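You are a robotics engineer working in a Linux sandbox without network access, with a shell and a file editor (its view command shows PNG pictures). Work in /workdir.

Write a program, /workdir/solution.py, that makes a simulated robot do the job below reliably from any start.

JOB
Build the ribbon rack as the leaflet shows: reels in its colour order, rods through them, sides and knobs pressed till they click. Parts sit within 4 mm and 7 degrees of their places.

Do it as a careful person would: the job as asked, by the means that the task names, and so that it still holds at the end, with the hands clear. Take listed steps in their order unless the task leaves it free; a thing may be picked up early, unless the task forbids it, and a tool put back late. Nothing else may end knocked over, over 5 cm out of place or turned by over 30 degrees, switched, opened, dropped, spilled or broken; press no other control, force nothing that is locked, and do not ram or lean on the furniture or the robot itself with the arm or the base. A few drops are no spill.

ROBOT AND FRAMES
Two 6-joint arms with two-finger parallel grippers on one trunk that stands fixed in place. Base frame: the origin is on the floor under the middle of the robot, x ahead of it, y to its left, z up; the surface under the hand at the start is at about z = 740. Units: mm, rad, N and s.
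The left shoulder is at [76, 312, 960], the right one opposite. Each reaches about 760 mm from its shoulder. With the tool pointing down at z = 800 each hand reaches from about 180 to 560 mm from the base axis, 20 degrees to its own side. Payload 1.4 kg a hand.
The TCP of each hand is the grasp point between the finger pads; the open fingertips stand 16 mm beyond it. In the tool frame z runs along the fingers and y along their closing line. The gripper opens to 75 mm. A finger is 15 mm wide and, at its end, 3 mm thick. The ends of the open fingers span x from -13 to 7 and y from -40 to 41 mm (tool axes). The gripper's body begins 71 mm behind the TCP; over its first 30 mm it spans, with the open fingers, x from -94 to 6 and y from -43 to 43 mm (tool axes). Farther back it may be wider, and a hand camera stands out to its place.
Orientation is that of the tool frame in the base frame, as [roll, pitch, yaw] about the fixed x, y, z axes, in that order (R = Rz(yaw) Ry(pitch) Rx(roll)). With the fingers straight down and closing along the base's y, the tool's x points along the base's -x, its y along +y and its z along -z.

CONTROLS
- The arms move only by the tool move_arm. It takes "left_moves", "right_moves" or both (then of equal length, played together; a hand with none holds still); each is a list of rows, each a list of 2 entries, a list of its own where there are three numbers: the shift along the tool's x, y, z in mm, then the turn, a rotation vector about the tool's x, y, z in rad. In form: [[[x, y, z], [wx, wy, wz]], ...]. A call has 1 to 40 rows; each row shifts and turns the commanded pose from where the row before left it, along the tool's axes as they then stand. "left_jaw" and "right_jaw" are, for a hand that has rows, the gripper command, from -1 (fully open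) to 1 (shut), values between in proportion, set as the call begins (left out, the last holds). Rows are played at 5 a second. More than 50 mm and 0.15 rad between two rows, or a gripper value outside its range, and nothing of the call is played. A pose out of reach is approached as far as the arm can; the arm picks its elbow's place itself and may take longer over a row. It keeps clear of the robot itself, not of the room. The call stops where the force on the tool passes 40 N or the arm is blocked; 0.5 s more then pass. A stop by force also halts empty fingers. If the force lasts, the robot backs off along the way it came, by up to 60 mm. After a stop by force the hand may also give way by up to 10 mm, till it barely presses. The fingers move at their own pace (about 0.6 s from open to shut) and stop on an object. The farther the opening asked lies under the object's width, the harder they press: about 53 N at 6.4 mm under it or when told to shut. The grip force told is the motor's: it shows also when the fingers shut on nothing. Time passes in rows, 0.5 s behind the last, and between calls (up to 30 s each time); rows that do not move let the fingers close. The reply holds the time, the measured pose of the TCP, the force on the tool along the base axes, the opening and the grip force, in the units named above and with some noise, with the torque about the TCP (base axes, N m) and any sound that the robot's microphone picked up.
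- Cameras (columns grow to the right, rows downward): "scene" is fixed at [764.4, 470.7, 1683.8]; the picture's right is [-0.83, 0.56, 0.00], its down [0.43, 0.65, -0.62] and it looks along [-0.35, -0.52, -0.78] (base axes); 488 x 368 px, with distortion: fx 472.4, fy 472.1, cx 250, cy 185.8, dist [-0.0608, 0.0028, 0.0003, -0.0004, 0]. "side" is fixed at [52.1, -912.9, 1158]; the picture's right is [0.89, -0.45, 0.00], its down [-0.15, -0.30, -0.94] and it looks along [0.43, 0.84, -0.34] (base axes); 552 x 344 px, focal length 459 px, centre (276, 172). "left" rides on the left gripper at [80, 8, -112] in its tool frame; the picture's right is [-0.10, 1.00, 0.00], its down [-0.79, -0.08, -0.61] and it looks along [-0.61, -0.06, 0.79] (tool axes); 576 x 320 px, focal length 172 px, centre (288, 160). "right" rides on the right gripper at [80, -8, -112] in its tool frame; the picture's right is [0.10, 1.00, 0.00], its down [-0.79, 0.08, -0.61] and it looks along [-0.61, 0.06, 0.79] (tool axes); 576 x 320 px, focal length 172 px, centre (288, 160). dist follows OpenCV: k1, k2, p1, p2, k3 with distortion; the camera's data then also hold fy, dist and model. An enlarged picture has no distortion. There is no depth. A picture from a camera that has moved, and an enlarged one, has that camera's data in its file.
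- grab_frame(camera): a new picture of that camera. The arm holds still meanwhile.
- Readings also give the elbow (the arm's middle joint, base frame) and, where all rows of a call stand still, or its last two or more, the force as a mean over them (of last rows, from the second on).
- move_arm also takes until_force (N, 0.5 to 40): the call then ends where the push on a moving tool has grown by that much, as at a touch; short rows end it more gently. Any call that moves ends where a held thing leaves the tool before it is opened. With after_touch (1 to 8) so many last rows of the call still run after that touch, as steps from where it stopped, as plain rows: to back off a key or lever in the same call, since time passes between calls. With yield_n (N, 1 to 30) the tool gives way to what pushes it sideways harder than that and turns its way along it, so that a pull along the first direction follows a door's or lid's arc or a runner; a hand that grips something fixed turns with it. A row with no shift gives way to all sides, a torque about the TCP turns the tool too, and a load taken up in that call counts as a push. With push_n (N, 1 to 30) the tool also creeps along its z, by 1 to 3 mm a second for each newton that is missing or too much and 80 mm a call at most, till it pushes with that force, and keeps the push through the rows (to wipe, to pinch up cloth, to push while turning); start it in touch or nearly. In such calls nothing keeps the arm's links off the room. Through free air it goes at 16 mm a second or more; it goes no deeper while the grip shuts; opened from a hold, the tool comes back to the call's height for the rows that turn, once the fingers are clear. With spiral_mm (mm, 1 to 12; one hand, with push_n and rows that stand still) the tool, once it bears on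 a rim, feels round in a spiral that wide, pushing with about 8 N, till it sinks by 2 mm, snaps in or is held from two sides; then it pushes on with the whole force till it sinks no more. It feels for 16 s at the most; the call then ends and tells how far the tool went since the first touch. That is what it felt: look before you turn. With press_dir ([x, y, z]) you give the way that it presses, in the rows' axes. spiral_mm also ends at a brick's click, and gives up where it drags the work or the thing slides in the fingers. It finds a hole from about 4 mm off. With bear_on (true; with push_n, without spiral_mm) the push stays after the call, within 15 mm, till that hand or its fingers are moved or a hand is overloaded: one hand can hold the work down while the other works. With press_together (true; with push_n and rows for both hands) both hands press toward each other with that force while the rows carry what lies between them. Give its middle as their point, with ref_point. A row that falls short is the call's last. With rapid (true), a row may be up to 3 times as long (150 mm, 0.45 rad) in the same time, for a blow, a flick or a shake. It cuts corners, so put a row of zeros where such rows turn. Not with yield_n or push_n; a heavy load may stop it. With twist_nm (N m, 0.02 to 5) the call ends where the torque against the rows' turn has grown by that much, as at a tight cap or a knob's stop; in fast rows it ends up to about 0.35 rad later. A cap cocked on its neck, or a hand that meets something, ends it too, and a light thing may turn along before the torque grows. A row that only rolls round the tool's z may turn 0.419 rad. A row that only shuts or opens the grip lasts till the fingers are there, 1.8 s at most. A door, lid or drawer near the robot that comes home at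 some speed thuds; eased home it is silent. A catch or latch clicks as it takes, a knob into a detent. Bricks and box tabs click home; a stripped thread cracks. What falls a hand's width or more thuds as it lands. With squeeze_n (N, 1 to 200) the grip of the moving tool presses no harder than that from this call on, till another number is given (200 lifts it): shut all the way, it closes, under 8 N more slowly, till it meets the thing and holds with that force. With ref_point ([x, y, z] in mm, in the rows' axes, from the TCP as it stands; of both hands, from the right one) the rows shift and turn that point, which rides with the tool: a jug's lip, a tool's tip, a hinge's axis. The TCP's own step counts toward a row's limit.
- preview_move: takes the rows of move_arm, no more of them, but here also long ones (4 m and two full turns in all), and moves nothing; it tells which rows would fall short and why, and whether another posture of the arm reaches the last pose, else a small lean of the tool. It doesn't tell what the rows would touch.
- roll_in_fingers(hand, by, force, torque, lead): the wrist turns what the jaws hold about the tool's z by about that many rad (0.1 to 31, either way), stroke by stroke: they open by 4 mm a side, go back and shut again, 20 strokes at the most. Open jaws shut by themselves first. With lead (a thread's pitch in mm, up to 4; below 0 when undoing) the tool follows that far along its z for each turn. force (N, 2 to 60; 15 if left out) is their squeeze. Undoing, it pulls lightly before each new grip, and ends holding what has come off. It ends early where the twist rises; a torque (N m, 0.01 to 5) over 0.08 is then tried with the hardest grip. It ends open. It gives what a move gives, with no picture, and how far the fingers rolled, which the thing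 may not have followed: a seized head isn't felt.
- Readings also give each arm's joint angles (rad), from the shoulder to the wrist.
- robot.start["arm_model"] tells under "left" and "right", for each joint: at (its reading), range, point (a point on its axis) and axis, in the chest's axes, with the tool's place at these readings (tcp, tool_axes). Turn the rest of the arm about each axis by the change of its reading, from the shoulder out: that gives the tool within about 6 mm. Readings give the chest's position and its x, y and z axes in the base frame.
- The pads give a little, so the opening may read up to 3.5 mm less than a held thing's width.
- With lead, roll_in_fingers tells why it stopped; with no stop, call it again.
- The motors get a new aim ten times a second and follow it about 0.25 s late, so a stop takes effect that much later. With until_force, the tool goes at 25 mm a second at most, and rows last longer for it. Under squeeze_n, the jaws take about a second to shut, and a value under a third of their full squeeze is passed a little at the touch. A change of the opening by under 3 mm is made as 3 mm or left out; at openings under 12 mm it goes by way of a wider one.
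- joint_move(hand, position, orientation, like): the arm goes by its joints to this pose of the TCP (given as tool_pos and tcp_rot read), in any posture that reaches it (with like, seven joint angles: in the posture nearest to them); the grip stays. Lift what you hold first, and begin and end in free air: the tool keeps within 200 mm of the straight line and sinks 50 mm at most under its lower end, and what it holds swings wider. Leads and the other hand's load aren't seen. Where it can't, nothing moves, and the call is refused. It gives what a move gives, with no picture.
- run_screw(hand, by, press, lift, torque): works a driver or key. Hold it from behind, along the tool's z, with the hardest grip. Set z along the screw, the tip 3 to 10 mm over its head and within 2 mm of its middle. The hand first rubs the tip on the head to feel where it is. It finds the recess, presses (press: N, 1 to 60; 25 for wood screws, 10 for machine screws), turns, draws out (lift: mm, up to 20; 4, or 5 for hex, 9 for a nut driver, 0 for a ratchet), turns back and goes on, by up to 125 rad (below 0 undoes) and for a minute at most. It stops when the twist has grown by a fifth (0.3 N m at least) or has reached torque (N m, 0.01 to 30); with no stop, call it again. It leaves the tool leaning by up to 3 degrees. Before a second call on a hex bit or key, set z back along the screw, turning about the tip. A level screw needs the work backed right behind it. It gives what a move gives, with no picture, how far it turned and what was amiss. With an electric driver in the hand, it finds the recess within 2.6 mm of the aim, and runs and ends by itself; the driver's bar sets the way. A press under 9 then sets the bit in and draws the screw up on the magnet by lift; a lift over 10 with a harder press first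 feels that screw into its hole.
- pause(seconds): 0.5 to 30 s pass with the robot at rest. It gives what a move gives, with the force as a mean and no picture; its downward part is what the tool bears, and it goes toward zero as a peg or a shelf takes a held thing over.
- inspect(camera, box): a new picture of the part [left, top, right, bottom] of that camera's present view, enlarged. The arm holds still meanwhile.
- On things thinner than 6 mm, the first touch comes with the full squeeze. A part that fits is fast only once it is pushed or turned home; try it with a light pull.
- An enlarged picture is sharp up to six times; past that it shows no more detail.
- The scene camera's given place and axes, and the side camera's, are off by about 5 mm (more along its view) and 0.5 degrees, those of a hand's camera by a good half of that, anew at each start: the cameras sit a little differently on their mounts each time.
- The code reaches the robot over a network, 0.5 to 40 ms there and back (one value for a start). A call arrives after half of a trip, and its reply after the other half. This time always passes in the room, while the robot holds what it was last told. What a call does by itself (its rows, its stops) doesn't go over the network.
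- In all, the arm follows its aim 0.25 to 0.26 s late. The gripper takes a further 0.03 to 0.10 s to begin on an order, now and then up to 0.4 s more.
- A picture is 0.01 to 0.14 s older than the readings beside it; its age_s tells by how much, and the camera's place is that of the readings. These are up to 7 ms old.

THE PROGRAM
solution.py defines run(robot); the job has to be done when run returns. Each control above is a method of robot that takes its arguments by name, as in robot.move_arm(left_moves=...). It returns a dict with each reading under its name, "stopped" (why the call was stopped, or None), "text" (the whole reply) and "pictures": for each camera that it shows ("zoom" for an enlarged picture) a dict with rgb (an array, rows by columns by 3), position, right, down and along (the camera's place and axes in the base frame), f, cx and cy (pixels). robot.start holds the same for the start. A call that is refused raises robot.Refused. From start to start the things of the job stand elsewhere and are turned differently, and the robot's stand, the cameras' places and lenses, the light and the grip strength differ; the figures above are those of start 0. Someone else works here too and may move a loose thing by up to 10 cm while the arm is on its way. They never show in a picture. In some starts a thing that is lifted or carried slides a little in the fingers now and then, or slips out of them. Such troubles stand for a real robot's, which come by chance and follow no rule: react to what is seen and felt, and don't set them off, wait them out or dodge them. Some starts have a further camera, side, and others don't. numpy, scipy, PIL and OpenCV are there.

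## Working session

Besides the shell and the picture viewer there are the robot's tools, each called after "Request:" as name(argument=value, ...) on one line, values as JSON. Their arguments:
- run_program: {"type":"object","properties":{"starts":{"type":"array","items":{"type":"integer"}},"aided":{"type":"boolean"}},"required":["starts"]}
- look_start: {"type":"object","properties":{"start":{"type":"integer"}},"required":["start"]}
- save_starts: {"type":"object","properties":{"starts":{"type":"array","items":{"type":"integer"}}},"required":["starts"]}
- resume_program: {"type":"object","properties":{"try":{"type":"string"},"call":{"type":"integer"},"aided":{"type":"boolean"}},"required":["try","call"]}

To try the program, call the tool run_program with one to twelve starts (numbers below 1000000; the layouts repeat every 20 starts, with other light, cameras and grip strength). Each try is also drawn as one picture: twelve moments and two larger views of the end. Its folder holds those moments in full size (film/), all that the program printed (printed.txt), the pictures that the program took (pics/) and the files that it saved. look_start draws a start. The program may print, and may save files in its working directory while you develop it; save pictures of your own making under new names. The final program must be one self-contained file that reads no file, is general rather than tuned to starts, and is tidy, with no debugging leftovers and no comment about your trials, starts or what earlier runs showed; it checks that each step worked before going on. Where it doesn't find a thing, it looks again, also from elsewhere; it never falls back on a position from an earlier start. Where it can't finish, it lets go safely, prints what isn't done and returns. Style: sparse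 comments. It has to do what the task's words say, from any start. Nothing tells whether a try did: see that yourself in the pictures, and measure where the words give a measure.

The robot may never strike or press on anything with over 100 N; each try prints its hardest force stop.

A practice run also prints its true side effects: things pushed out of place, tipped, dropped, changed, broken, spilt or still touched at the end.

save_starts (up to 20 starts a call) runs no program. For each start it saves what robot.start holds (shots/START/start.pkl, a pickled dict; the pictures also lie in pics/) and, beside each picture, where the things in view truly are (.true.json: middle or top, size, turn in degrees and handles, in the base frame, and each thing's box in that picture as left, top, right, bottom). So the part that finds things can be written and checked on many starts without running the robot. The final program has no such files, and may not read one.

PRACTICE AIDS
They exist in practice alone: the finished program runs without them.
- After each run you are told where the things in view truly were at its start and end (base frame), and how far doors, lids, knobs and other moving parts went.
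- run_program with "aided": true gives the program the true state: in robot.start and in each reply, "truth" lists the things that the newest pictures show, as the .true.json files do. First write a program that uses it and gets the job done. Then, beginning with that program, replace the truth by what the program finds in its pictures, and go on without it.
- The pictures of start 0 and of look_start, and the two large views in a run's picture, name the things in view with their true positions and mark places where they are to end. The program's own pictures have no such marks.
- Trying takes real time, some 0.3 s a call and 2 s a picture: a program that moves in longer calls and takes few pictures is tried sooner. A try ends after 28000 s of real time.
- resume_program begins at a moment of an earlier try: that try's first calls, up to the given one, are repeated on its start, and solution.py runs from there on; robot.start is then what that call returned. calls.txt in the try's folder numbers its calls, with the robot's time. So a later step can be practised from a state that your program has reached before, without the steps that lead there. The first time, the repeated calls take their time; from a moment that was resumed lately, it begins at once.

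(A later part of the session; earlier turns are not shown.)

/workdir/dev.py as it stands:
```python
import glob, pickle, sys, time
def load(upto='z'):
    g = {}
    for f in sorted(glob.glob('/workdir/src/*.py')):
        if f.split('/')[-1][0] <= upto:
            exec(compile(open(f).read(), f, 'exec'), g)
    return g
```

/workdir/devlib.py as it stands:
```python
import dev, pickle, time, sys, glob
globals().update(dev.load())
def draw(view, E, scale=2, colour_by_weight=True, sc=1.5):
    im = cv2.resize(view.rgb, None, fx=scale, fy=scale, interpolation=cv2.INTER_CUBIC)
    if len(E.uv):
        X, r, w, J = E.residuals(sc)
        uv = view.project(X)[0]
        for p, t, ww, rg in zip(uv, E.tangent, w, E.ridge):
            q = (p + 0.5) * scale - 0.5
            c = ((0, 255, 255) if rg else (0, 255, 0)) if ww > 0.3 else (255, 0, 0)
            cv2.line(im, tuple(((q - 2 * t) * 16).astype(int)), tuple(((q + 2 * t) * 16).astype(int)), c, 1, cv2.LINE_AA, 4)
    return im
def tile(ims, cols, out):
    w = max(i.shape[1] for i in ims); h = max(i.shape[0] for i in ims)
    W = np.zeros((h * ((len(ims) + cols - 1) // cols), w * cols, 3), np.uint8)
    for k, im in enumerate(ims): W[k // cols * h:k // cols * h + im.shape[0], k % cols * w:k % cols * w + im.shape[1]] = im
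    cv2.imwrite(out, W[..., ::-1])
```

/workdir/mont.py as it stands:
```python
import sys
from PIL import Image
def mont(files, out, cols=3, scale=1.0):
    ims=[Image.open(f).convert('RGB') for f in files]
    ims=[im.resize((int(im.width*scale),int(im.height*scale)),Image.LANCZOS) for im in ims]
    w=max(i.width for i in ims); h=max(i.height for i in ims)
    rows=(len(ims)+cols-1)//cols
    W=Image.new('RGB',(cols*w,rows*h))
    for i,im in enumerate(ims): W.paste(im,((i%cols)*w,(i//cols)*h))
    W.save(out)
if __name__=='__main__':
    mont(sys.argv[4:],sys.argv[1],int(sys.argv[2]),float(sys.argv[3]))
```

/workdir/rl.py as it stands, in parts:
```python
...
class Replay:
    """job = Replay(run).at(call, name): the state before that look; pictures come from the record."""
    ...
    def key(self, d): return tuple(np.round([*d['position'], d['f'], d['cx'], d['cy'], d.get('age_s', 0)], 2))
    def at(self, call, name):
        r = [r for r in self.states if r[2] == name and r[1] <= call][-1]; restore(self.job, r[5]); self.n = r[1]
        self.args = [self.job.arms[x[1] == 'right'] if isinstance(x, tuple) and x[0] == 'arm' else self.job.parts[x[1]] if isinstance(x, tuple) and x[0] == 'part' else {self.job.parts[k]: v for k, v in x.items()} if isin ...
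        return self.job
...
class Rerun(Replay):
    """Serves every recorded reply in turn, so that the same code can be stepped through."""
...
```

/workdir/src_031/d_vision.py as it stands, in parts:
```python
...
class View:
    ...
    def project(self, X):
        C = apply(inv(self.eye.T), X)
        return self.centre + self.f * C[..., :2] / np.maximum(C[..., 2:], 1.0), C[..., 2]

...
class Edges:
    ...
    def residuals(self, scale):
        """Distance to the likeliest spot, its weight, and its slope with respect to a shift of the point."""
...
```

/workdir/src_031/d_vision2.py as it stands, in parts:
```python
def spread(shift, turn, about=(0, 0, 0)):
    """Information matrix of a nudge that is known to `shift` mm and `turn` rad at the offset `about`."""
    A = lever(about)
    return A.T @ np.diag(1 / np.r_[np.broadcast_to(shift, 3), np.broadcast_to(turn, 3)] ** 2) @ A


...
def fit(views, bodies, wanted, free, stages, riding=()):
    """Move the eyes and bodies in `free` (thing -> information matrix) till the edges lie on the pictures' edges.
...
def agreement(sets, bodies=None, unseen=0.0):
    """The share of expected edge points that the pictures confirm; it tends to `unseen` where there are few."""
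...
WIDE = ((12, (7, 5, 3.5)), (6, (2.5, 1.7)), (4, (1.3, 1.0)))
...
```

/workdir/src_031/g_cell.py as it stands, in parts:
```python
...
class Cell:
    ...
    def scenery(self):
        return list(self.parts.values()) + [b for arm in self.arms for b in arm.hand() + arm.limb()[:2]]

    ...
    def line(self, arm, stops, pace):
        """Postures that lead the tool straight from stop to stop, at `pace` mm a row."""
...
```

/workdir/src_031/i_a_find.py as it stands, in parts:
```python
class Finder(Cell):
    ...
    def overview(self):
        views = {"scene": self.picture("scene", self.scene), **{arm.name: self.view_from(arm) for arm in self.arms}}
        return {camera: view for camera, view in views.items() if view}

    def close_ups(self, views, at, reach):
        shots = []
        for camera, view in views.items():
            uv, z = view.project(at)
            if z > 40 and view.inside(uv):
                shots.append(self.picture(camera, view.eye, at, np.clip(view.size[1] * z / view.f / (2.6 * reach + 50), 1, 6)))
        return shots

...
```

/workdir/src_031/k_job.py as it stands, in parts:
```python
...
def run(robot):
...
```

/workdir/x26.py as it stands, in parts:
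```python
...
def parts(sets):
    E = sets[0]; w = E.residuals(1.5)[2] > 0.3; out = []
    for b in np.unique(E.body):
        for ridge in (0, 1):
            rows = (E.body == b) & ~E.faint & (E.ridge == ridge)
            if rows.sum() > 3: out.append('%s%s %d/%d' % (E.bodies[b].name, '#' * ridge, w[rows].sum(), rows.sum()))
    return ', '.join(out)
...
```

```bash
cd /workdir; cat ov.sh lg.sh sm.sh go.sh build.py x28.py; cat src/f_arm.py
```

```text
#!/bin/bash
# ov.sh RUN cols scale pic...
r=$1; c=$2; s=$3; shift 3; python3 /workdir/mont.py /workdir/v/a.png $c $s $(for p in "$@"; do echo /workdir/runs/$r/ov/$p.jpg; done)
#!/bin/bash
# lg.sh RUN [from call] [to call] [width]
awk -v a=${2:-0} -v b=${3:-99999} '{ if (match($0,/#[0-9]+/)) n=substr($0,RSTART+1,RLENGTH-1)+0; if (n>=a && n<=b) print }' /workdir/runs/$1/log.txt | sed 's/  */ /g; s/\[ /[/g; s/ look / /; s/ ag 0\./ ./; s/-0\.0/0/g; s/\.0\b//g' | grep -v "^ glide x1 miss\|~~~\|\^\^\^\|^ jaws\|CHECKPOINT" | cut -c1-${4:-170}
#!/bin/bash
# sm.sh NNN: summary of a batch
for d in /workdir/runs/$1_*; do echo "== $(basename $d) $(grep -c CHECKPOINT $d/log.txt) ck"; grep -h "SNAG\|TRUTH\|Error\|END\|FOUND\|found\|FAILED\|move_arm.*\(left the\|thud\|stopped\)" $d/log.txt | sed 's/  */ /g; s/\[ /[/g' | cut -c1-${3:-170} | head -${2:-25}; done
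#!/bin/bash
# go.sh [run call [code]]: dev build, resumed from that checkpoint if given
cd /workdir
if [ -n "$1" ]; then python3 - "$@" > /tmp/ck.py <<'P'
import sys; print("RESUME = %r" % (("/workdir/runs/" + sys.argv[1], int(sys.argv[2]), *sys.argv[3:]),))
P
python3 build.py z hooks.py /tmp/ck.py; else python3 build.py z hooks.py; fi
cd /tmp && python3 -c "exec(compile(open('/workdir/solution.py').read(),'s','exec'))"
import sys, glob
upto = sys.argv[1]; extra = sys.argv[2:]
parts = [open(f).read().strip('\n') for f in sorted(glob.glob('/workdir/src/*.py')) if f.split('/')[-1][0] <= upto]
parts += [open(f).read().strip('\n') for f in extra]
open('/workdir/solution.py', 'w').write('\n\n\n'.join(parts) + '\n')
from rl import *
job = job_at('030_start72', 125); part = job.parts['teal reel']; print(job.kit[:3, 3], part.T)
print([(b.name, b.at) for b in job.parts.values() if norm(b.at - part.at) < 150])
for arm in job.arms:
    H = Holds(arm, part, job.way_out(part), job.fixtures(part))
    for j in range(len(H.cost)):
        ks = np.flatnonzero(np.isfinite(H.cost[j]))
        if len(ks):
            rooms = [H.room(j, k) for k in ks]; k = ks[np.argmax(rooms)]
            print(arm.name, j, len(ks), 'best', H.best(j)[0], 'maxroom %.1f' % max(rooms), H.tools[j, k][:3, 2].round(2).tolist(), 'cost %.1f' % H.cost[j, k])
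print([T[:3, 3] for T in rests(job, part)])
for T in rests(job, part):
  for arm in job.arms:
    H = Holds(arm, part, let_down(part, T), job.fixtures(part))
    for j in (15, 16, 17, 18):
        ks = np.flatnonzero(np.isfinite(H.cost[j]))
        if len(ks):
            rooms = [H.room(j, k) for k in ks]; k = ks[np.argmax(rooms)]
            print(T[:2, 3], arm.name, j, len(ks), 'best %.1f' % H.best(j)[0], 'maxroom %.1f' % max(rooms), H.tools[j, k][:3, 2].round(2).tolist(), 'cost %.1f' % H.cost[j, k])
print(job.arms[0].chain.range)
class Snag(Exception):
    """A step did not work out."""


class Arm:
    """One arm: where its tool truly is, and how to get it to a place in spite of friction, play and sag.

    The true pose differs from the read one by a model (joint zeros, play, flex, a shift, the tool's seat and
    a local rest) that a Kalman filter learns from the hand camera.
    """

    ZERO, PLAY, FLEX, SHIFT, SEAT, REST = (slice(a, b) for a, b in ((0, 6), (6, 12), (12, 18), (18, 21), (21, 27), (27, 33)))
    DOUBT = np.r_[[0.06] * 6, 0.003, 0.001, 0.001, [0.003] * 3, 0, 0.003, 0.004, [0.015] * 3, [18] * 3,
                  [1.5] * 3, [0.008] * 3, [1.0] * 3, [0.005] * 3]
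    STIFFNESS = np.array([80, 80, 80, 10, 10, 10]) * 1e3
    DRAG_BY_WEIGHT = np.array([[0, -2.7, -1.6, 0, -7, 0], [0, 1.9, 1.4, 0, -7, 0]]) / 1000
    DRAG_BY_SIDE = np.array([0, -4, -3.7, 2, 2, 0]) / 1000

    def __init__(self, name, reply, kit):
        self.name, self.kit = name, kit
        self.chain = Chain(reply["arm_model"][name], inv(kit) @ pose(reply["chest position"], np.transpose(reply["chest axes"])))
        self.x, self.P = np.zeros(33), np.diag(self.DOUBT ** 2)
        self.x[self.PLAY] = 0.003, 0.001, 0.001, 0.004, 0.004, 0.004
        self.friction = np.array([[-9, -9, -14, -20, -19, -14], [8, 8, 7, 20, 19, 14]]) / 1000
        self.stiction = np.zeros((2, 6))
        self.slack, self.heading, self.run, self.q = np.zeros(6), np.zeros(6), np.zeros(6), self.chain.at
        self.read(reply)
        self.aim, self.slack = self.q.copy(), np.zeros(6)
        self.mount = inv(self.read_pose) @ inv(kit) @ camera_pose(reply["pictures"][name])
        self.fingers = [Body("finger", finger_solids(g), pose()) for g in (-1, 1)]
        self.palm = Body("palm", palm_solids() + camera_solids(self.mount[1, 3]), pose())
        lengths = np.linalg.norm(np.diff(self.chain.point[1:4], axis=0), axis=1)
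        self.links = [Body("link", [cylinder(2, (-35, n + 35), 42, PLASTIC, edges=False)], pose()) for n in (*lengths, 74)]
        self.load, self.grip, self.width = None, None, 0

    def read(self, reply):
        told = {key: np.array(reply[f"{self.name}_{key}"], float) for key in ("tool_pos", "tcp_rot", "joint angles", "wrist_force")}
        self.read_pose = inv(self.kit) @ pose(told["tool_pos"], Rotation.from_euler("xyz", told["tcp_rot"]).as_matrix())
        self.force, self.opening = told["wrist_force"] @ self.kit[:3, :3], float(reply[self.name + "_opening"])
        q = told["joint angles"][self.chain.used]
        T, J, _ = self.chain.forward(q)
        weight = np.r_[[100.0] * 3, [1e6] * 3]
        q = q + np.linalg.solve((J.T * weight) @ J + 5e6 * np.eye(6), (J.T * weight) @ gap(T, self.read_pose))
        self.moved, self.q = q - self.q, q
        self.slack = np.clip(self.slack + self.moved / self.play, -1, 1)
        keep = np.exp(-np.abs(self.moved).sum() / 1.2)
        self.stiction *= keep
        self.x[self.REST] *= keep
        self.P[self.REST] *= keep
        self.P[:, self.REST] *= keep
        self.P[self.REST, self.REST] += np.diag(self.DOUBT[self.REST] ** 2) * (1.01 - keep ** 2)

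    @property
    def play(self):
        return np.maximum(self.x[self.PLAY], 0.0008)

    @property
    def posture(self):
        return self.q - self.play * self.slack

    @property
    def tool(self):
        return self.forward(self.posture)[0]

    def forward(self, posture):
        T, J, points = self.chain.forward(posture + self.x[self.ZERO] + self.x[self.FLEX] * self.chain.weight(posture))
        T = nudged(T @ nudged(np.eye(4), self.x[self.SEAT]), self.x[self.REST] + np.r_[self.x[self.SHIFT], 0, 0, 0])
        return T, J, points + self.x[self.SHIFT]

    def inverse(self, T, near=None):
        """Postures that truly put the tool at T, and how far they stay from the joints' ends (below 0: out of reach)."""
        T = nudged(T, -self.x[self.REST] - np.r_[self.x[self.SHIFT], 0, 0, 0]) @ inv(nudged(np.eye(4), self.x[self.SEAT]))
        u, reached = self.chain.inverse(T, near)
        q = u - self.x[self.ZERO]
        for _ in range(2):
            q = u - self.x[self.ZERO] - self.x[self.FLEX] * self.chain.weight(q)
        room = np.minimum(q - self.chain.range[:, 0] - (0, 0, 0.4, 0, 0, 0), self.chain.range[:, 1] - q).min(-1)
        return q, np.where(reached, room - 0.06, -1)

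    def hand(self, tool=None, opening=None):
        """The hand's bodies, placed at that pose."""
        self.palm.T = self.tool if tool is None else tool
        for g, finger in zip((-0.5, 0.5), self.fingers):
            finger.T = self.palm.T @ pose(EY * g * (self.opening if opening is None else opening))
        return self.fingers + [self.palm]

    def limb(self, posture=None):
        """The links' bodies, placed at that posture."""
        tool, _, points = self.forward(self.posture if posture is None else posture)
        joints = [*points[1:4], apply(tool, (-45, 0, -166))]
        for link, a, b in zip(self.links, joints, joints[1:]):
            link.T = pose(a, swing(EZ, b - a))
        return self.links

    def slopes(self):
        T, J, _ = self.forward(self.posture)
        return np.hstack([J, -J * self.slack, J * self.chain.weight(self.q), np.eye(6, 3), np.kron(np.eye(2), T[:3, :3]), np.eye(6)])

    def doubt(self):
        """Covariance of the camera's pose."""
        H = lever(self.tool[:3, :3] @ self.mount[:3, 3]) @ self.slopes()
        return H @ self.P @ H.T

    def learn(self, eye, covariance):
        """Take in where the camera was seen to be."""
        A = lever(-eye[:3, :3] @ self.mount[:3, :3].T @ self.mount[:3, 3])
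        noise = A @ covariance @ A.T + np.diag([0.1] * 3 + [0.001] * 3) ** 2
        before = self.x.copy()
        for _ in range(3):
            H = self.slopes()
            gain = self.P @ H.T @ np.linalg.inv(H @ self.P @ H.T + noise)
            self.x = before + gain @ (gap(self.tool, eye @ inv(self.mount)) + H @ (self.x - before))
        self.P = self.P - gain @ H @ self.P
        self.P = (self.P + self.P.T) / 2

    def drag(self, q):
        """How far each joint trails its command at these angles, going down and going up."""
        laden = bool(self.load) and self.load.kind == "side"
        return self.friction + self.stiction + self.DRAG_BY_WEIGHT * self.chain.weight(q)[..., None, :] + self.DRAG_BY_SIDE * laden

    def aims(self, path):
        """Joint commands that lead each joint by its friction and play along a path of postures."""
        out, at, aim, self.run = [], self.posture, self.aim, np.zeros(6)
        for step, (down, up) in zip(path, self.drag(np.array(path))):
            way = np.sign(step - at) * (np.abs(step - at) > 3e-4)
            aim = np.where(way == 0, aim, step + self.play * way + np.where(way > 0, up, down))
            self.run = np.where(way == 0, self.run, self.run * (way == self.heading) + np.abs(step - at))
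            at, self.heading = np.where(way == 0, at, step), np.where(way == 0, self.heading, way)
            out.append(aim)
        return np.clip(out, *(self.chain.range + (0.004, -0.004)).T)

    def note_drag(self):
        """Learn how far each joint trails its command, for good and for the moment, from those that have just made a run."""
        down, up = self.drag(self.q)
        change = (self.aim - self.q - np.where(self.heading > 0, up, down)) * (self.run > 0.007)
        change = np.clip(change, -0.01, 0.01) * np.where(self.heading > 0, [[0.4], [1]], [[1], [0.4]])
        self.friction += 0.08 * change
        self.stiction += 0.35 * change
        self.slack, self.run = np.where(self.run > 0.007, self.heading, self.slack), np.zeros(6)

    def note_touch(self):
        """A push on the hand bends the arm in ways that the readings miss."""
        self.P[self.REST, self.REST] += np.diag(self.DOUBT[self.REST] ** 2) * 0.5

    def braces(self, way, point, forces):
        """Joint commands under which the hand, where it stands, pushes that way at that point with these forces."""
        T, J, _ = self.forward(self.posture)
        strain = np.outer(forces, np.r_[way, np.cross(point - T[:3, 3], way)] @ J / self.STIFFNESS)
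        down, up = self.drag(self.q)
        friction = np.maximum(up - down, 0.004) / 2
        return self.q + (down + up) / 2 + strain + friction * np.tanh(strain / friction)

    def rows(self, aims):
        T = self.chain.forward(np.vstack([self.aim, aims]))[0]
        steps = inv(T[:-1]) @ T[1:]
        return np.stack([steps[:, :3, 3], rotvec(steps[:, :3, :3])], 1)
```

```bash
cd /workdir; python3 - <<'E'
from rl import *
R = Replay('032_start93')
import shutil
fs=[]
for n in range(196, 222):
    r = R.calls[n]
    if r[2] in ('inspect','grab_frame'):
        p = list(r[4]['pictures'].values())[0]; print(n, r[3], R.files[R.key(p)]); fs.append(R.files[R.key(p)]+'.png')
    else: print(n, r[2], r[3], r[4]['right_opening'], r[4]['right_wrist_force'])
import subprocess
subprocess.run(['python3','mont.py','v/a.png','3','1']+fs)
for t in R.calls[218][4]['truth']: print(t['name'], np.array(t['centre'])-R.kit0, t.get('yaw'), t.get('tilt'))
E
```

```text
196 {'camera': 'scene'} /workdir/runs/032_start93/pics/293_scene
197 move_arm {} 50.7 [0.7, -2.5, 4.5]
198 {'camera': 'right'} /workdir/runs/032_start93/pics/229_right
199 move_arm {} 50.7 [0.2, -1.0, 3.2]
200 {'camera': 'right', 'box': [146, 31, 434, 191]} /workdir/runs/032_start93/pics/231_zoom
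201 move_arm {} 50.7 [0.4, -1.3, 4.5]
202 move_arm {} 50.7 [-7.8, 3.6, 1.0]
203 move_arm {} 45.2 [-0.6, -1.1, -5.5]
204 move_arm {} 45.0 [-6.6, -2.4, 3.5]
205 move_arm {} 45.0 [0.1, 1.6, 10.3]
206 move_arm {} 45.0 [-2.4, 1.7, 13.2]
207 move_arm {} 45.0 [-2.2, 0.4, 11.8]
208 pause {'seconds': 1} 45.0 [-1.9, 1.4, 12.1]
209 joint_move {'hand': 'left', 'position': [265.42137167713213, 415.7783812175642, 987.23683084303], 'orientation': [3.128552186711939, 0.8901844934573697, 2.397509692421569], 'like': [-0.9555782178631017, -0.1407591696746524, 0.0, 2.038814209190465, 1.380667115300426, 0.6883332778541438, -1.758005274832783]} 45.0 [-2.2, 0.6, 11.7]
210 joint_move {'hand': 'right', 'position': [357.5040891307071, -147.00897250469242, 826.3637029631316], 'orientation': [-3.096533771614999, 0.7357299687624406, -1.5010864823481653], 'like': [0.24457019750528436, 0.2903450228488364, 0.0, 2.216644958040554, 0.4207843015171927, 0.8601305791178989, -1.2991141934258628]} 45.0 [-0.3, 0.2, 2.0]
211 move_arm {'squeeze_n': 200, 'right_jaw': -0.7066666666666668} 64.0 [-1.4, -0.5, 1.4]
212 move_arm {'squeeze_n': 200, 'right_jaw': -0.7066666666666668} 64.0 [-1.6, 0.2, 0.6]
213 move_arm {} 64.0 [0.0, 0.8, -6.1]
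214 move_arm {} 64.0 [0.2, 0.5, -5.2]
215 {'camera': 'scene'} /workdir/runs/032_start93/pics/293_scene
216 {'camera': 'scene'} /workdir/runs/032_start93/pics/318_scene
217 {'camera': 'left'} /workdir/runs/032_start93/pics/249_left
218 {'camera': 'right'} /workdir/runs/032_start93/pics/250_right
219 {'camera': 'scene', 'box': [199, 149, 281, 211]} /workdir/runs/032_start93/pics/251_zoom
220 {'camera': 'left', 'box': [140, 88, 236, 142]} /workdir/runs/032_start93/pics/252_zoom
221 {'camera': 'right', 'box': [308, 57, 432, 125]} /workdir/runs/032_start93/pics/253_zoom
rod [ 35.5 305.0  19.0] -90.0 90
rod [  35.5 -305.0   19.0] -90.0 90
red ribbon reel [-45.5  39.0  45.0] 180.0 90
orange ribbon reel [-43.5  13.0  46.0] 0.0 90
yellow ribbon reel [-43.5 -14.0  45.0] -175.0 90
green ribbon reel [ -44.5 -235.0   28.0] 180.0 90
teal ribbon reel [46.5 41.0 45.0] 0.0 90
blue ribbon reel [45.5 13.0 46.0] -179.0 90
purple ribbon reel [ 46.5 -14.0  45.0] 0.0 90
pink ribbon reel [ 45.5 -40.0  46.0] -179.0 90
top rail [139.5 -48.0  14.0] 112.0 6
rack side [ 35.5 375.0  48.0] -90.0 0
rod knob [ 35.5 200.0  11.0] 0.0 90
rack side [  35.5 -375.0   48.0] -90.0 0
rod knob [  35.5 -200.0   11.0] 0.0 90
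rack base [-2.5  0.0 13.0] -90.0 0
```

View /workdir/v/a.png

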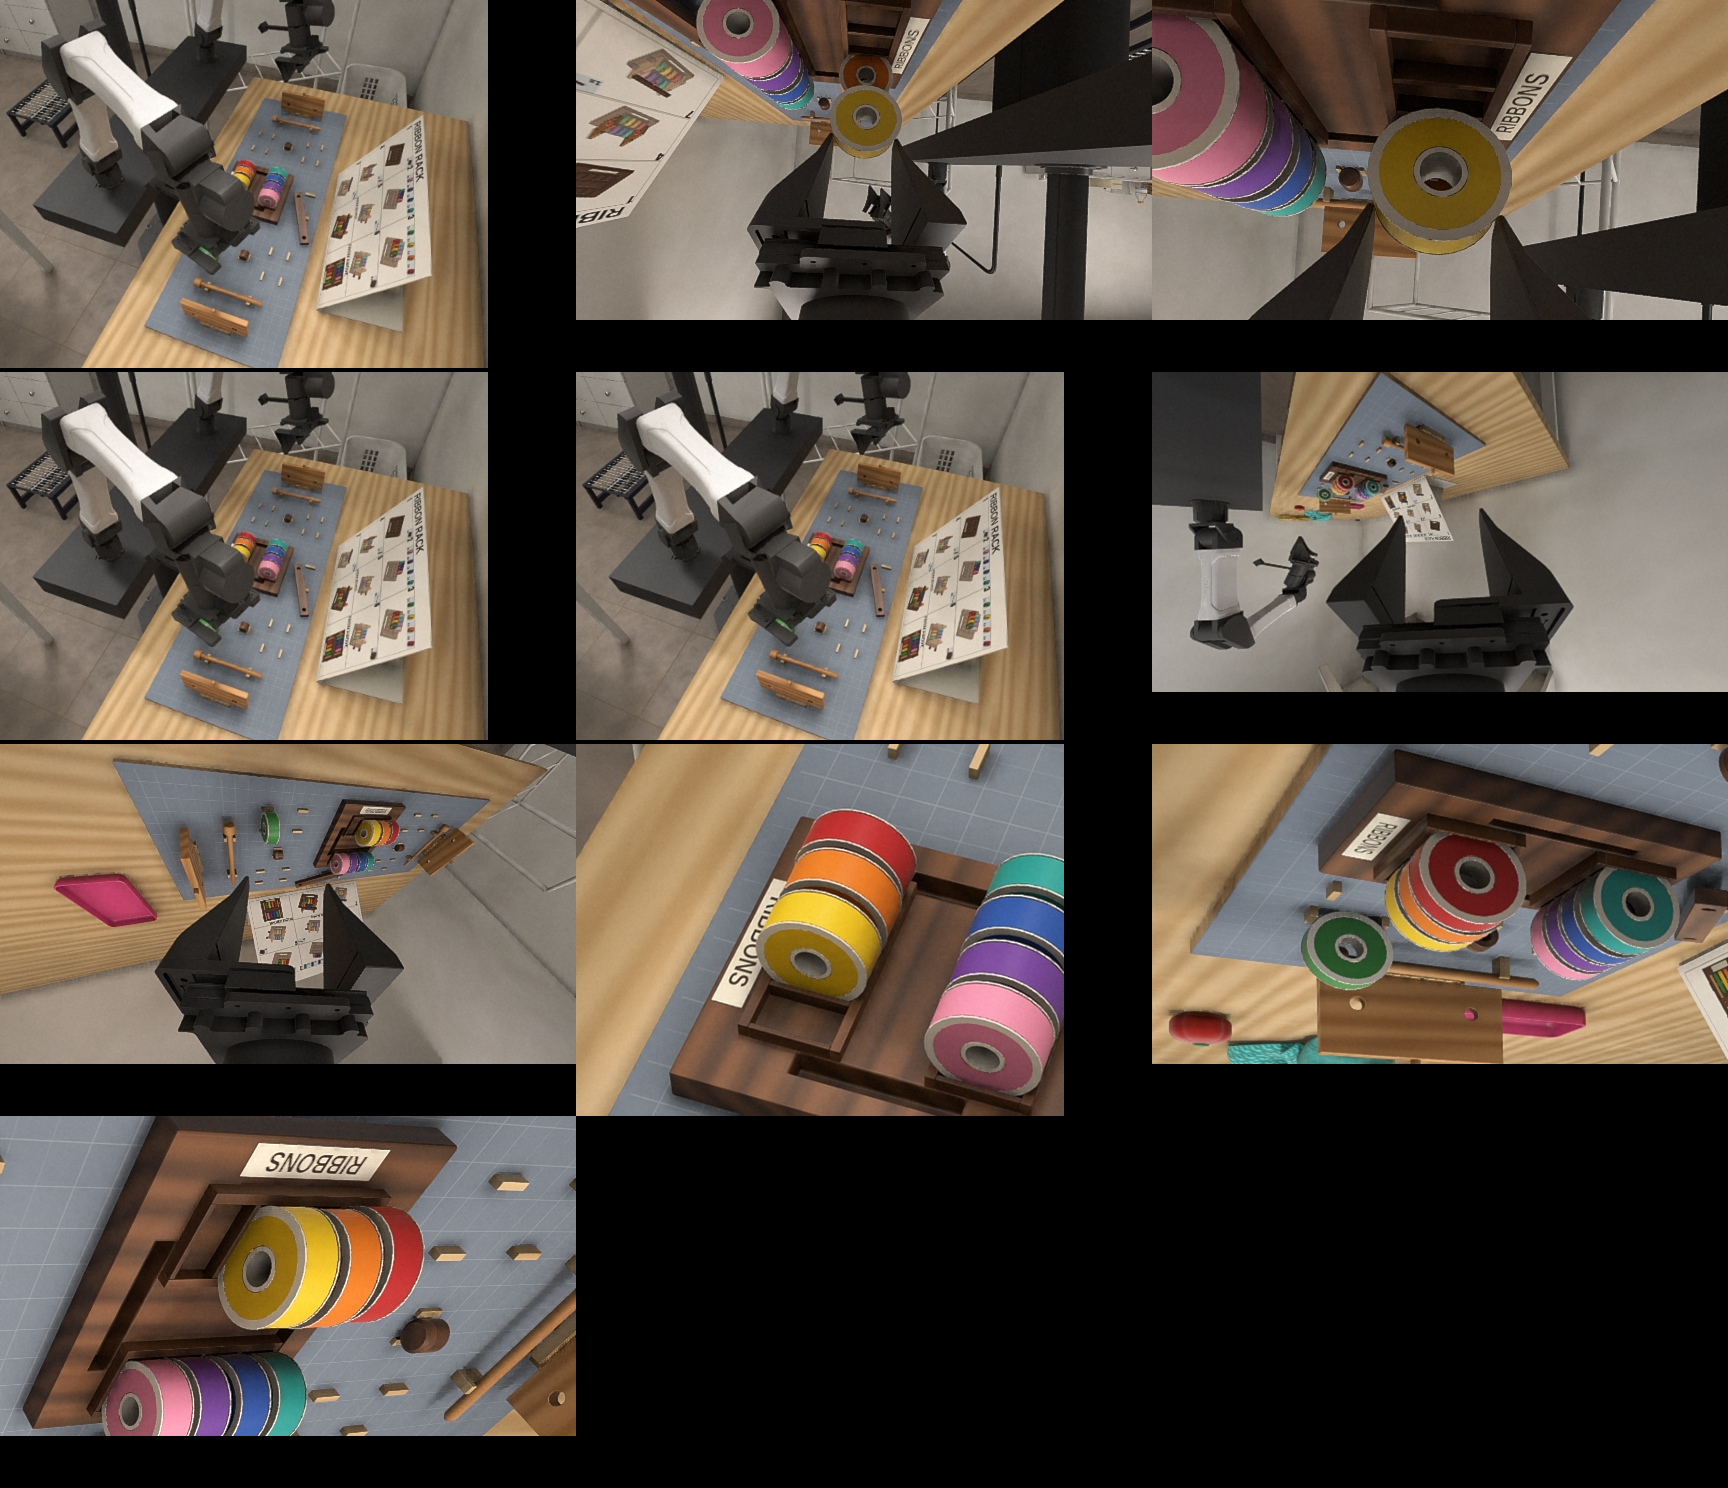

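```bash
cd /workdir; export OMP_NUM_THREADS=1 OPENBLAS_NUM_THREADS=1; cat devlib.py; cat > x31.py <<'E'
from rl import *
import devlib
R = Rerun('032_start93'); job = R.at(215, 'find'); part = R.args[0]
print(part.name, part.T)
R.n = 215
views = job.overview()
shots = job.close_ups(views, part.centre, part.reach)
def overlay(view, E):
    im = cv2.resize(view.rgb, None, fx=1.5, fy=1.5, interpolation=cv2.INTER_CUBIC)
    if len(E.uv):
        X, r, w, J = E.residuals(1.5)
        for p, t, ww, rg in zip(view.project(X)[0], E.tangent, w, E.ridge):
            q = (p + 0.5) * 1.5 - 0.5
            cv2.line(im, tuple(((q - 2 * t) * 16).astype(int)), tuple(((q + 2 * t) * 16).astype(int)), ((0, 255, 255) if rg else (0, 255, 0)) if ww > 0.3 else (255, 0, 0), 1, cv2.LINE_AA, 4)
    return im
part.T = job.base.T @ job.places[part]
sets, _ = fit(shots, job.scenery(), list(job.parts.values()), {part: spread(4, 0.1)}, WIDE)
print(agreement(sets), agreement(sets, [part]), part.at, [agreement([E], [part]) for E in sets])
for i, E in enumerate(sets): cv2.imwrite('v/o%d.png' % i, overlay(E.view, E)[..., ::-1])
import subprocess
subprocess.run(['python3','mont.py','v/a.png','2','1']+['v/o%d.png' % i for i in range(len(sets))])
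E
python3 x31.py
```

```text
import dev, pickle, time, sys, glob
globals().update(dev.load())
def draw(view, E, scale=2, colour_by_weight=True, sc=1.5):
    im = cv2.resize(view.rgb, None, fx=scale, fy=scale, interpolation=cv2.INTER_CUBIC)
    if len(E.uv):
        X, r, w, J = E.residuals(sc)
        uv = view.project(X)[0]
        for p, t, ww, rg in zip(uv, E.tangent, w, E.ridge):
            q = (p + 0.5) * scale - 0.5
            c = ((0, 255, 255) if rg else (0, 255, 0)) if ww > 0.3 else (255, 0, 0)
            cv2.line(im, tuple(((q - 2 * t) * 16).astype(int)), tuple(((q + 2 * t) * 16).astype(int)), c, 1, cv2.LINE_AA, 4)
    return im
def tile(ims, cols, out):
    w = max(i.shape[1] for i in ims); h = max(i.shape[0] for i in ims)
    W = np.zeros((h * ((len(ims) + cols - 1) // cols), w * cols, 3), np.uint8)
    for k, im in enumerate(ims): W[k // cols * h:k // cols * h + im.shape[0], k % cols * w:k % cols * w + im.shape[1]] = im
    cv2.imwrite(out, W[..., ::-1])
yellow reel [[  1.0  -0.0  -0.0 -45.0]
 [  0.0   1.0  -0.1  -8.3]
 [  0.0   0.1   1.0  50.8]
 [  0.0   0.0   0.0   1.0]]
0.5180520570948782 0.8282828282828283 [-44.8 -13.4  45.8] [np.float64(0.9011857707509882), np.float64(0.4827586206896552), np.float64(0.7857142857142857)]
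```

View /workdir/v/a.png

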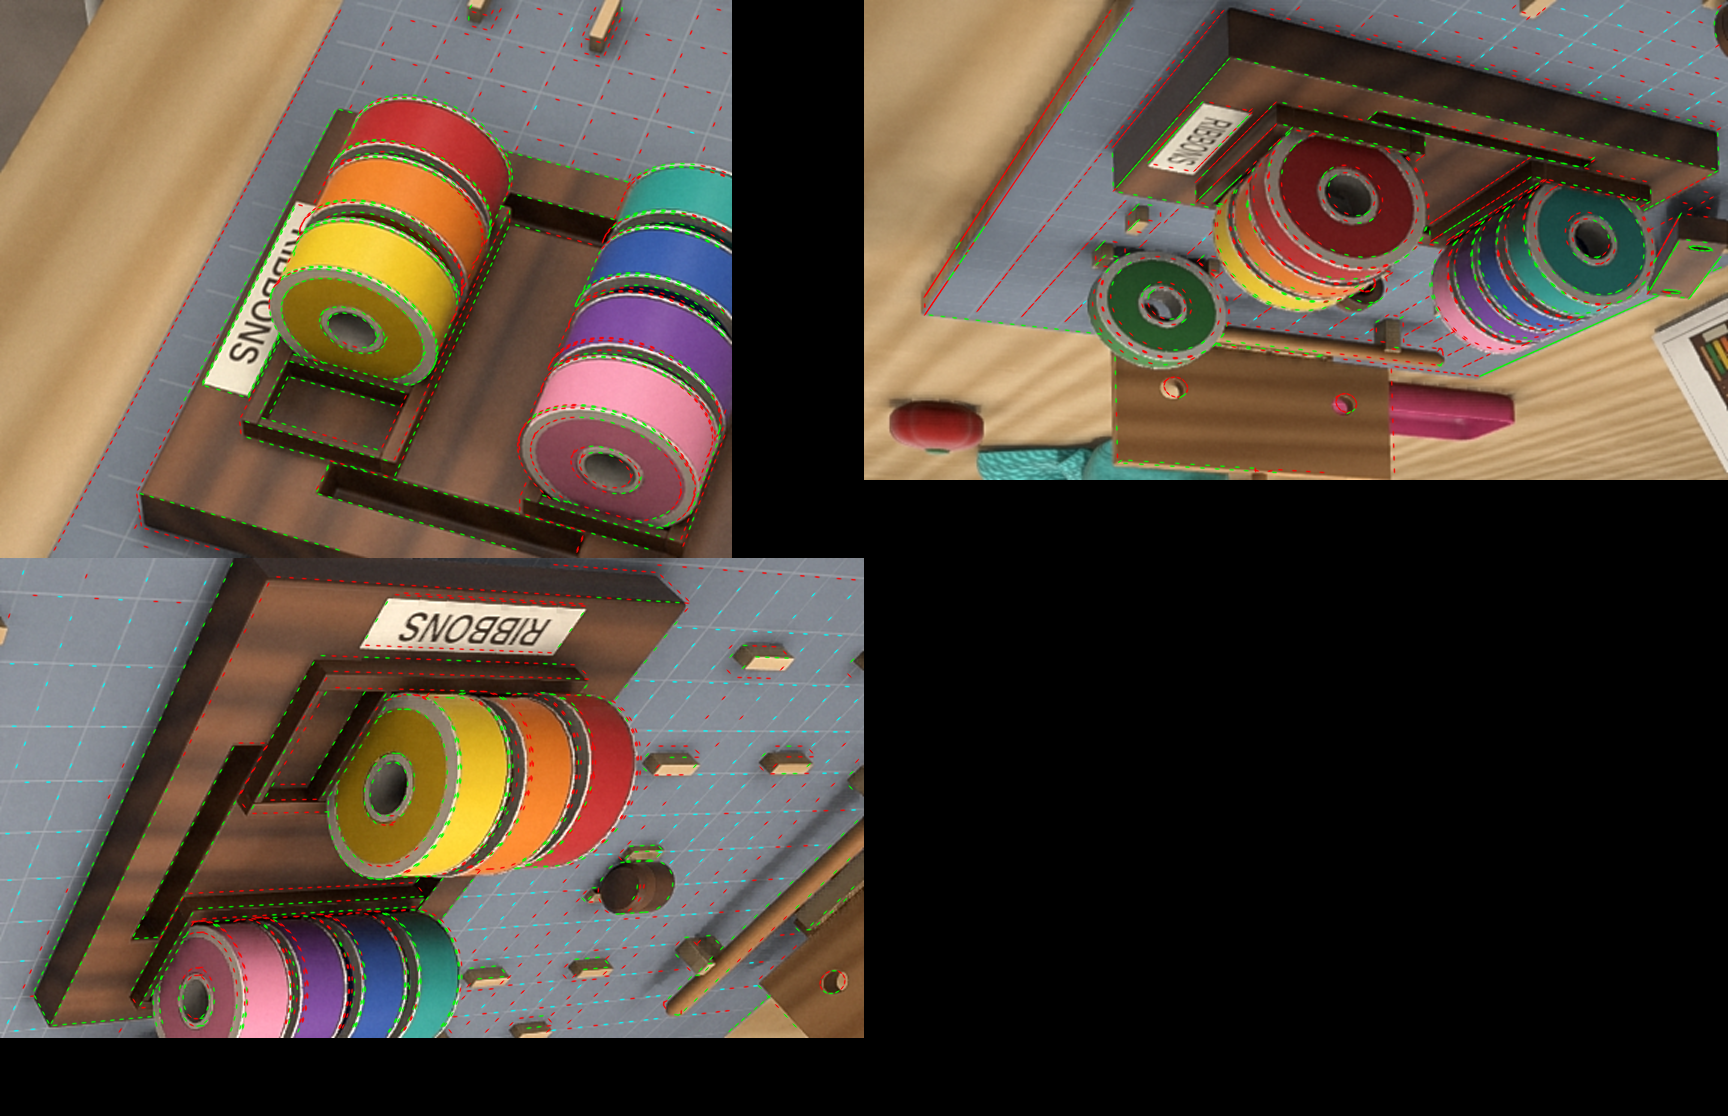

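```bash
cd /workdir; export OMP_NUM_THREADS=1 OPENBLAS_NUM_THREADS=1; ./lg.sh 032_start85 | grep -n -B14 -m1 "no way"; ./lg.sh 032_start91 | grep -n -B14 -m1 "no way"; ls runs/032_start85/*.pkl runs/032_start91/*.pkl | tr '\n' ' '; ./lg.sh 032_start88 | grep -B12 -A22 -m1 "does not sit"; ./lg.sh 032_start91 | grep -B12 -A22 -m1 "does not sit"
```

```text
260- TRUTH right knob off by [66.5 -33 -108.5] at [123.5 -74 10] yaw 36 tilt 180
261- #501 t824 find right knob
262- refit 0.12 [56.1 -42.7 121] [-12.9 -46.6] 3 views
263- refit 0.29 [241.7 2 23] [56.3 29.3] 3 views
264- refit 0.26 [266 -126.6 36] [-34.1 -13.3] 3 views
265- refit 0.33 [245.1 4 17.1] [-6.6 -79.8] 3 views
266- refit 0.27 [245 6 16.9] [-11.5 -78.5] 3 views
267- refit 0.29 [256.8 10.6 47.9] [-20.3 -0.2] 3 views
268- refit 0.23 [93.3 567 -1.2] [0 -10.3] 3 views
269- refit 0.12 [55.9 -41.6 119.9] [-12.3 -48.1] 3 views
270- refit 0.18 [265.2 -126 38.9] [-2.4 -1.3] 3 views
271- refit 0.24 [244.8 9.3 13.7] [-11.5 -1.4] 3 views
272- refit 0.73 [122.1 -72.4 8.6] [-89 -0.6] 3 views
273- found p139 .04 [122.1 -72.4 8.6] [-89 -0.6] [1.4 -1.6 1.4]
274: SNAG there is no way to take the right knob
236- #433 move_arm heard: thud
237- SNAG injected drop
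238-#434 t740 recover
239-#438 t745 install right rod
240- TRUTH right rod off by [-16.9 28.3 -128.4] at [148.5 106 8] yaw 143 tilt 93
241- #440 t750 find right rod
242- refit 0.09 [161.1 80.5 135.2] [-9.1 -55.5] 3 views
243- refit 0.31 [254.9 -224.2 26.1] [10.8 20.9] 3 views
244- refit 0.42 [148.4 106.2 8.1] [-2.7 -33.9] 3 views
245- refit 0.31 [239.2 -99.6 37.6] [3.5 0.1] 3 views
246- refit 0.42 [148.5 106.5 8.1] [-2.7 -34.1] 3 views
247- refit 0.27 [331.2 -222.8 0.2] [0.9 33] 3 views
248- refit 0.45 [258.8 -233.2 23.3] [10.6 20.8] 2 views
249- found p126 .13 [258.8 -233.2 23.3] [10.6 20.8] [-213.3 236.2 20.7]
250: SNAG there is no way to take the right rod
runs/032_start85/ck_108.pkl runs/032_start85/ck_137.pkl runs/032_start85/ck_161.pkl runs/032_start85/ck_185.pkl runs/032_start85/ck_211.pkl runs/032_start85/ck_23.pkl runs/032_start85/ck_234.pkl runs/032_start85/ck_269.pkl runs/032_start85/ck_339.pkl runs/032_start85/ck_401.pkl runs/032_start85/ck_479.pkl runs/032_start85/ck_49.pkl runs/032_start85/ck_495.pkl runs/032_start85/ck_542.pkl runs/032_start85/ck_546.pkl runs/032_start85/ck_550.pkl runs/032_start85/ck_554.pkl runs/032_start85/ck_558.pkl runs/032_start85/ck_562.pkl runs/032_start85/ck_566.pkl runs/032_start85/ck_570.pkl runs/032_start85/ck_66.pkl runs/032_start85/ck_84.pkl runs/032_start85/ck_start.pkl runs/032_start85/dump.pkl runs/032_start91/ck_114.pkl runs/032_start91/ck_136.pkl runs/032_start91/ck_160.pkl runs/032_start91/ck_185.pkl runs/032_start91/ck_208.pkl runs/032_start91/ck_23.pkl runs/032_start91/ck_232.pkl runs/032_start91/ck_256.pkl runs/032_start91/ck_278.pkl runs/032_start91/ck_312.pkl runs/032_start91/ck_345.pkl runs/032_start91/ck_416.pkl runs/032_start91/ck_434.pkl runs/032_start91/ck_46.pkl runs/032_start91/ck_463.pkl runs/032_start91/ck_491.pkl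 runs/032_start91/ck_519.pkl runs/032_start91/ck_523.pkl runs/032_start91/ck_527.pkl runs/032_start91/ck_531.pkl runs/032_start91/ck_535.pkl runs/032_start91/ck_539.pkl runs/032_start91/ck_59.pkl runs/032_start91/ck_start.pkl runs/032_start91/dump.pkl  #171 t346 pick teal reel right cost 3.3 w54 z[0 0.4 -0.9] rest None
 #175 r p44 .84 d2.4 b0.60 | 0.83 [-45.3 236.3 27.2] r [-0.2 -1.6]
 #177 r p45 .83 d1.1 b0.60 | 0.83 [-45.1 236 27.3] r [0.1 -0.2]
 #180 r p46 .72 d1.2 b0.60 | 0.66 [-46 235.2 27.8] r [0.8 -0.6] slip -0.8
 #181 t371 set_reel right
 #183 r p47 .86 d1.5 b0.85 | 0.86 [47.2 56.9 110.4] r [-14.8 -0.6] slip 1.5
 #185 r p48 .81 d0.9 b0.91 | 0.69 [44.2 46.4 62.6] r [-12.2 0.2] slip -2
 steer x1 miss [0.4 1.2 0.3] [0.2 -0.1 0.1]
 steer x2 miss [-1.1 -2.6 -1] [-0.7 0.4 -0.2]
 steer x1 miss [0.3 -0.4 1.7] [-0.3 -0.4 0.1]
 #191 r p49 .82 d0.3 b0.95 | 0.52 [45.3 39.7 46.6] r [-2 0.3] slip 1.7
 #194 r p50 .82 d0.4 b0.85 | 0.60 [42.9 42.4 45.5] r [-1 0.2] err [1.6 -1.4 0.5]
 SNAG the teal reel does not sit in its place
#194 t390 recover
#197 t393 install teal reel
 #198 t393 pick teal reel right cost 2.7 w54 z[0 0.2 -1] rest None
 #201 r p51 .86 d0.5 b0.89 | 0.72 [43.1 41.8 45.6] r [-1.8 0.7]
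 #203 r p52 .82 d0.2 b0.90 | 0.69 [44.1 40 46.7] r [-0.9 0.7]
 #206 r p53 .81 d0.8 b0.92 | 0.62 [45.1 39.1 46.8] r [0 0.2] slip -0.9 err [0.8 1.9 -1.8]
 #207 t406 set_reel right
 #209 r p54 .84 d0.4 b0.87 | 0.75 [44.7 57.1 102.2] r [-14.4 0] slip 0.7 err [0.5 0.7 -2.2]
 #211 r p55 .80 d1.6 b0.88 | 0.70 [40.4 44.1 55] r [-12.8 0.4] slip -1.4
 settle x1 miss [-0.5 1 -1] [0 0.1 0.1]
 steer x1 miss [-0.8 0.6 1.8] [-0.3 0.2 0.3]
 steer x1 miss [0.2 -2.4 0.8] [-0.3 0.4 0.1]
 steer x1 miss [0.2 -1.3 2.1] [-0.5 0.2 -0.1]
 #217 r p56 .81 d0.7 b0.92 | 0.61 [45.1 38.3 46.9] r [-1.3 -0.1] slip 0.7
 #220 r p57 .84 d0.5 b0.89 | 0.66 [44 40.4 45.3] r [-1.1 0.2]
#220 t425 install red reel
 #221 t425 pick red reel right cost 1.5 w54 z[0 0 -1] rest None
 #225 r p58 .57 d1.3 b0.25 | 0.74 [115.4 -165.3 27] r [0 0.7]
 #227 r p59 .70 d1 b0.60 | 0.88 [115.3 -165.5 27] r [-0.5 0.1]
 settle x1 miss [2 0 2.4] [-0.4 -0.5 -0.1]
 #231 r p60 .63 d1 b0.60 | 0.74 [116.6 -164.6 26.4] r [-0.5 0.3] slip 0
 #232 t449 set_reel right
 #140 r p39 .73 d0.8 b0.74 | 0.73 [114.9 166.3 27] r [-0.1 -0.1]
 #142 r p40 .78 d0.7 b0.60 | 0.77 [115.4 166.2 27] r [0.1 -0.6]
 settle x1 miss [1.5 0.4 1.5] [0.3 -0.5 -0.2]
 #146 r p41 .70 d1 b0.60 | 0.70 [116.8 164.5 27.6] r [2.4 -0.8] slip -2.3
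 #147 t271 set_reel right
 #149 r p42 .81 d0.4 b0.80 | 0.79 [45.9 56.9 102.6] r [-16.4 0.2] slip 2.5 err [1 1 -1.6]
 #151 r p43 .81 d1 b0.89 | 0.67 [44.8 45.7 63.3] r [-12.5 0.3] slip -1.6 err [1.1 1.4 -2.4]
 steer x1 miss [-0.6 0.2 0.8] [0.1 0 0.1]
 steer x2 miss [-0.2 -2.6 0] [-0.6 0.2 -0.4]
 steer x1 miss [0.8 0.2 1.4] [-0.1 -0.3 0]
 #157 r p44 .81 d0.7 b0.92 | 0.53 [45.8 39.6 46.3] r [-2 0.1] slip 1.8
 #160 r p45 .81 d0.6 b0.82 | 0.64 [45.6 42.4 45.4] r [-1.5 -1]
 SNAG the teal reel does not sit in its place
#160 t291 recover
#163 t294 install teal reel
 #164 t294 pick teal reel right cost 1.4 w54 z[0 0 -1] rest None
 #167 r p46 .76 d0.9 b0.80 | 0.62 [44.1 41.8 45.4] r [-1.6 1] err [2.4 -0.8 0.6]
 #169 r p47 .77 d0.5 b0.79 | 0.68 [44.9 40.6 46] r [-1.4 1.3]
 #172 r p48 .78 d0.8 b0.84 | 0.65 [45.5 39.4 46.7] r [-1 1.2] slip -0.4 err [0.3 1.6 -1.7]
 #173 t309 set_reel right
 #175 r p49 .70 d0.8 b0.73 | 0.61 [45.9 58.6 101.3] r [-13.8 0.3] slip 0.2
 #177 r p50 .74 d0.3 b0.78 | 0.62 [45.4 45.5 61.5] r [-12.6 0.1] slip -1.5
 steer x1 miss [0.5 -0.4 0.9] [0.2 -0.3 -0.1]
 steer x1 miss [0 -2.6 1] [-0.3 0.1 -0.4]
 steer x1 miss [0.1 -1.3 1.3] [-0.5 0.1 0.1]
 #182 r p51 .77 d0.8 b0.82 | 0.60 [45 37.9 46.6] r [-2 0.2] slip 1.4 err [0.7 0.9 -1.7]
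 #185 r p52 .78 d0.7 b0.83 | 0.61 [44.7 40.2 45.4] r [0 -0.4]
#185 t326 install red reel
 #186 t326 pick red reel right cost 1.3 w54 z[0 0 -1] rest None
 #189 r p53 .67 d0.6 b0.83 | 0.75 [115.5 -164.4 27] r [-0.1 -1.7]
 #191 r p54 .70 d0.3 b0.76 | 0.76 [115.5 -164.2 27] r [0.3 -2.4]
 settle x1 miss [1.6 -0.2 1.3] [-0.1 -0.4 -0.3]
 #195 r p55 .67 d0.5 b0.61 | 0.73 [115.6 -164.3 26.3] r [-0.1 -2.8] slip 0.4
 #196 t344 set_reel right
 #198 r p56 .73 d1.4 b0.77 | 0.60 [-47.6 23.7 90] r [11.9 -0.1] slip 1.8 err [2.1 -0.7 -0.1]
```

```bash
cd /workdir; cat inject.py; for r in 026 027 028 029 030 031 032; do for d in runs/${r}_*; do grep -H "SNAG" $d/log.txt | sed 's/  */ /g; s/runs.//; s/.log.txt//' | uniq -c | head -4; done; done 2>/dev/null | cut -c1-110
```

```text
INJECT = [([332.4, 214.3, 968.4, 272.6, -440.6, 965.7], [('left side', 0.45)]), ([318.0, 99.4, 970.0, 257.1, -468.6, 965.2], [('right side', 0.4)]), ([348.0, 192.6, 969.8, 284.1, -420.3, 1001.7], [('left rod', 0.5), ('rail', 0.4)]), ([303.0, 137.0, 1016.2, 272.7, -443.1, 965.5], [('right knob', 0.5), ('left knob', 0.75)]), ([306.5, 133.1, 1007.9, 274.7, -445.8, 1006.4], [('blue reel', 0.55), ('green reel', 0.85)]), ([337.2, 209.0, 967.9, 275.6, -439.2, 965.7], [('right rod', 0.6), ('purple reel', 0.4)]), ([301.6, 152.5, 999.1, 259.1, -468.1, 965.3], []), ([298.3, 149.7, 968.6, 278.2, -441.9, 994.5], []), ([352.4, 282.0, 968.4, 301.8, -388.1, 965.1], []), ([343.7, 201.3, 969.4, 314.8, -129.7, 974.1], []), ([296.4, 159.0, 968.4, 277.5, -444.1, 1005.7], []), ([300.1, 144.0, 968.4, 273.1, -444.3, 965.7], [])]

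def h_inject(old, self, aims, free=True, **k):
    if "drops" not in N:
        here = np.r_[self.robot.start["left_tool_pos"], self.robot.start["right_tool_pos"]]; key, drops = min(INJECT, key=lambda x: norm(here - x[0]))
        N["drops"] = dict(drops) if norm(here - key) < 3 and "RESUME" not in globals() else {}; say("DROPS", N["drops"])
    arm = list(aims)[0]
    if sys._getframe(2).f_code.co_name == "travel" and arm.load and arm.load.name in N["drops"] and len(aims[arm]) > 8:
        share = N["drops"].pop(arm.load.name); old(self, {arm: aims[arm][:int(len(aims[arm]) * share)]}); say("INJECTED DROP", arm.load.name, arm.load.centre)
        self.jaws(arm, WIDEST); self.jaws(arm, 0); raise Snag("injected drop")
    return old(self, aims, free, **k)
wrap("play", h_inject)
      1 026_start29:SNAG a move was cut short: stopped in row 1 (left hand): the arm was blocked (hand on some
      1 028_start29:SNAG a move was cut short: stopped in row 1 (left hand): the arm was blocked; the commande
      2 029_start51: SNAG the yellow reel does not go in
      1 029_start55: SNAG the right side does not find its slot
      1 029_start55: SNAG the grip on the knob missed
      1 029_start55: SNAG the rail is not where it was
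      1 029_start57: SNAG the green reel does not go in
      3 029_start57: SNAG the right side does not find its slot
      4 029_start57: SNAG the right hand does not know its way
      1 029_start58: SNAG the left hand cannot get there
      1 029_start58: SNAG the left side does not find its slot
      1 029_start58: SNAG the grip on the rod missed
      6 029_start58: SNAG there is no way to take the right rod
      1 029_start59: SNAG the grip on the knob missed
      1 029_start59: SNAG the left knob does not click
      1 029_start59: SNAG the right hand cannot get there
      5 029_start59: SNAG there is no way to take the left knob
      1 029_start62: SNAG the right knob does not click
      1 029_start64: SNAG the right hand cannot get there
      1 029_start66: SNAG the grip on the knob missed
      1 029_start67: SNAG the grip on the knob missed
      1 030_start60: SNAG the left side does not find its slot
      2 030_start60: SNAG the left hand does not know its way
      9 030_start61: SNAG the left knob does not click
      1 030_start61: SNAG a move was cut short: stopped in row 29 (left hand): the held thing left the tool; t
      2 030_start61: SNAG the right hand does not know its way
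      1 030_start63: SNAG the right side does not find its slot
      1 030_start65: SNAG a move was cut short: stopped in row 9 (right hand): the held thing left the tool; t
      3 030_start65: SNAG the left side does not find its slot
      1 030_start72: SNAG a move was cut short: stopped in row 7 (left hand): the held thing left the tool; th
      8 030_start72: SNAG there is no way to take the teal reel
      1 030_start75: SNAG the blue reel has shifted in the hand
      1 030_start75: SNAG the teal reel has shifted in the hand
      2 030_start77: SNAG the right side does not find its slot
      9 030_start77: SNAG the left hand does not know its way
      1 030_start78: SNAG the left side does not find its slot
      1 030_start78: SNAG the grip on the rod missed
      1 030_start79: SNAG the red reel has shifted in the hand
      1 032_start80: SNAG injected drop
      1 032_start82: SNAG injected drop
      2 032_start84: SNAG injected drop
      1 032_start85: SNAG the purple reel has shifted in the hand
      1 032_start85: SNAG injected drop
      8 032_start85: SNAG there is no way to take the right knob
      1 032_start88: SNAG injected drop
      1 032_start88: SNAG the teal reel does not sit in its place
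      1 032_start88: SNAG injected drop
      1 032_start88: SNAG the right side has shifted in the hand
      1 032_start91: SNAG injected drop
      1 032_start91: SNAG the teal reel does not sit in its place
      1 032_start91: SNAG injected drop
      8 032_start91: SNAG there is no way to take the right rod
      1 032_start93: SNAG the yellow reel has shifted in the hand
      1 032_start93: SNAG the yellow reel has slipped out
      7 032_start93: SNAG there is no way to take the yellow reel
      1 032_start98: SNAG the grip on the knob missed
```

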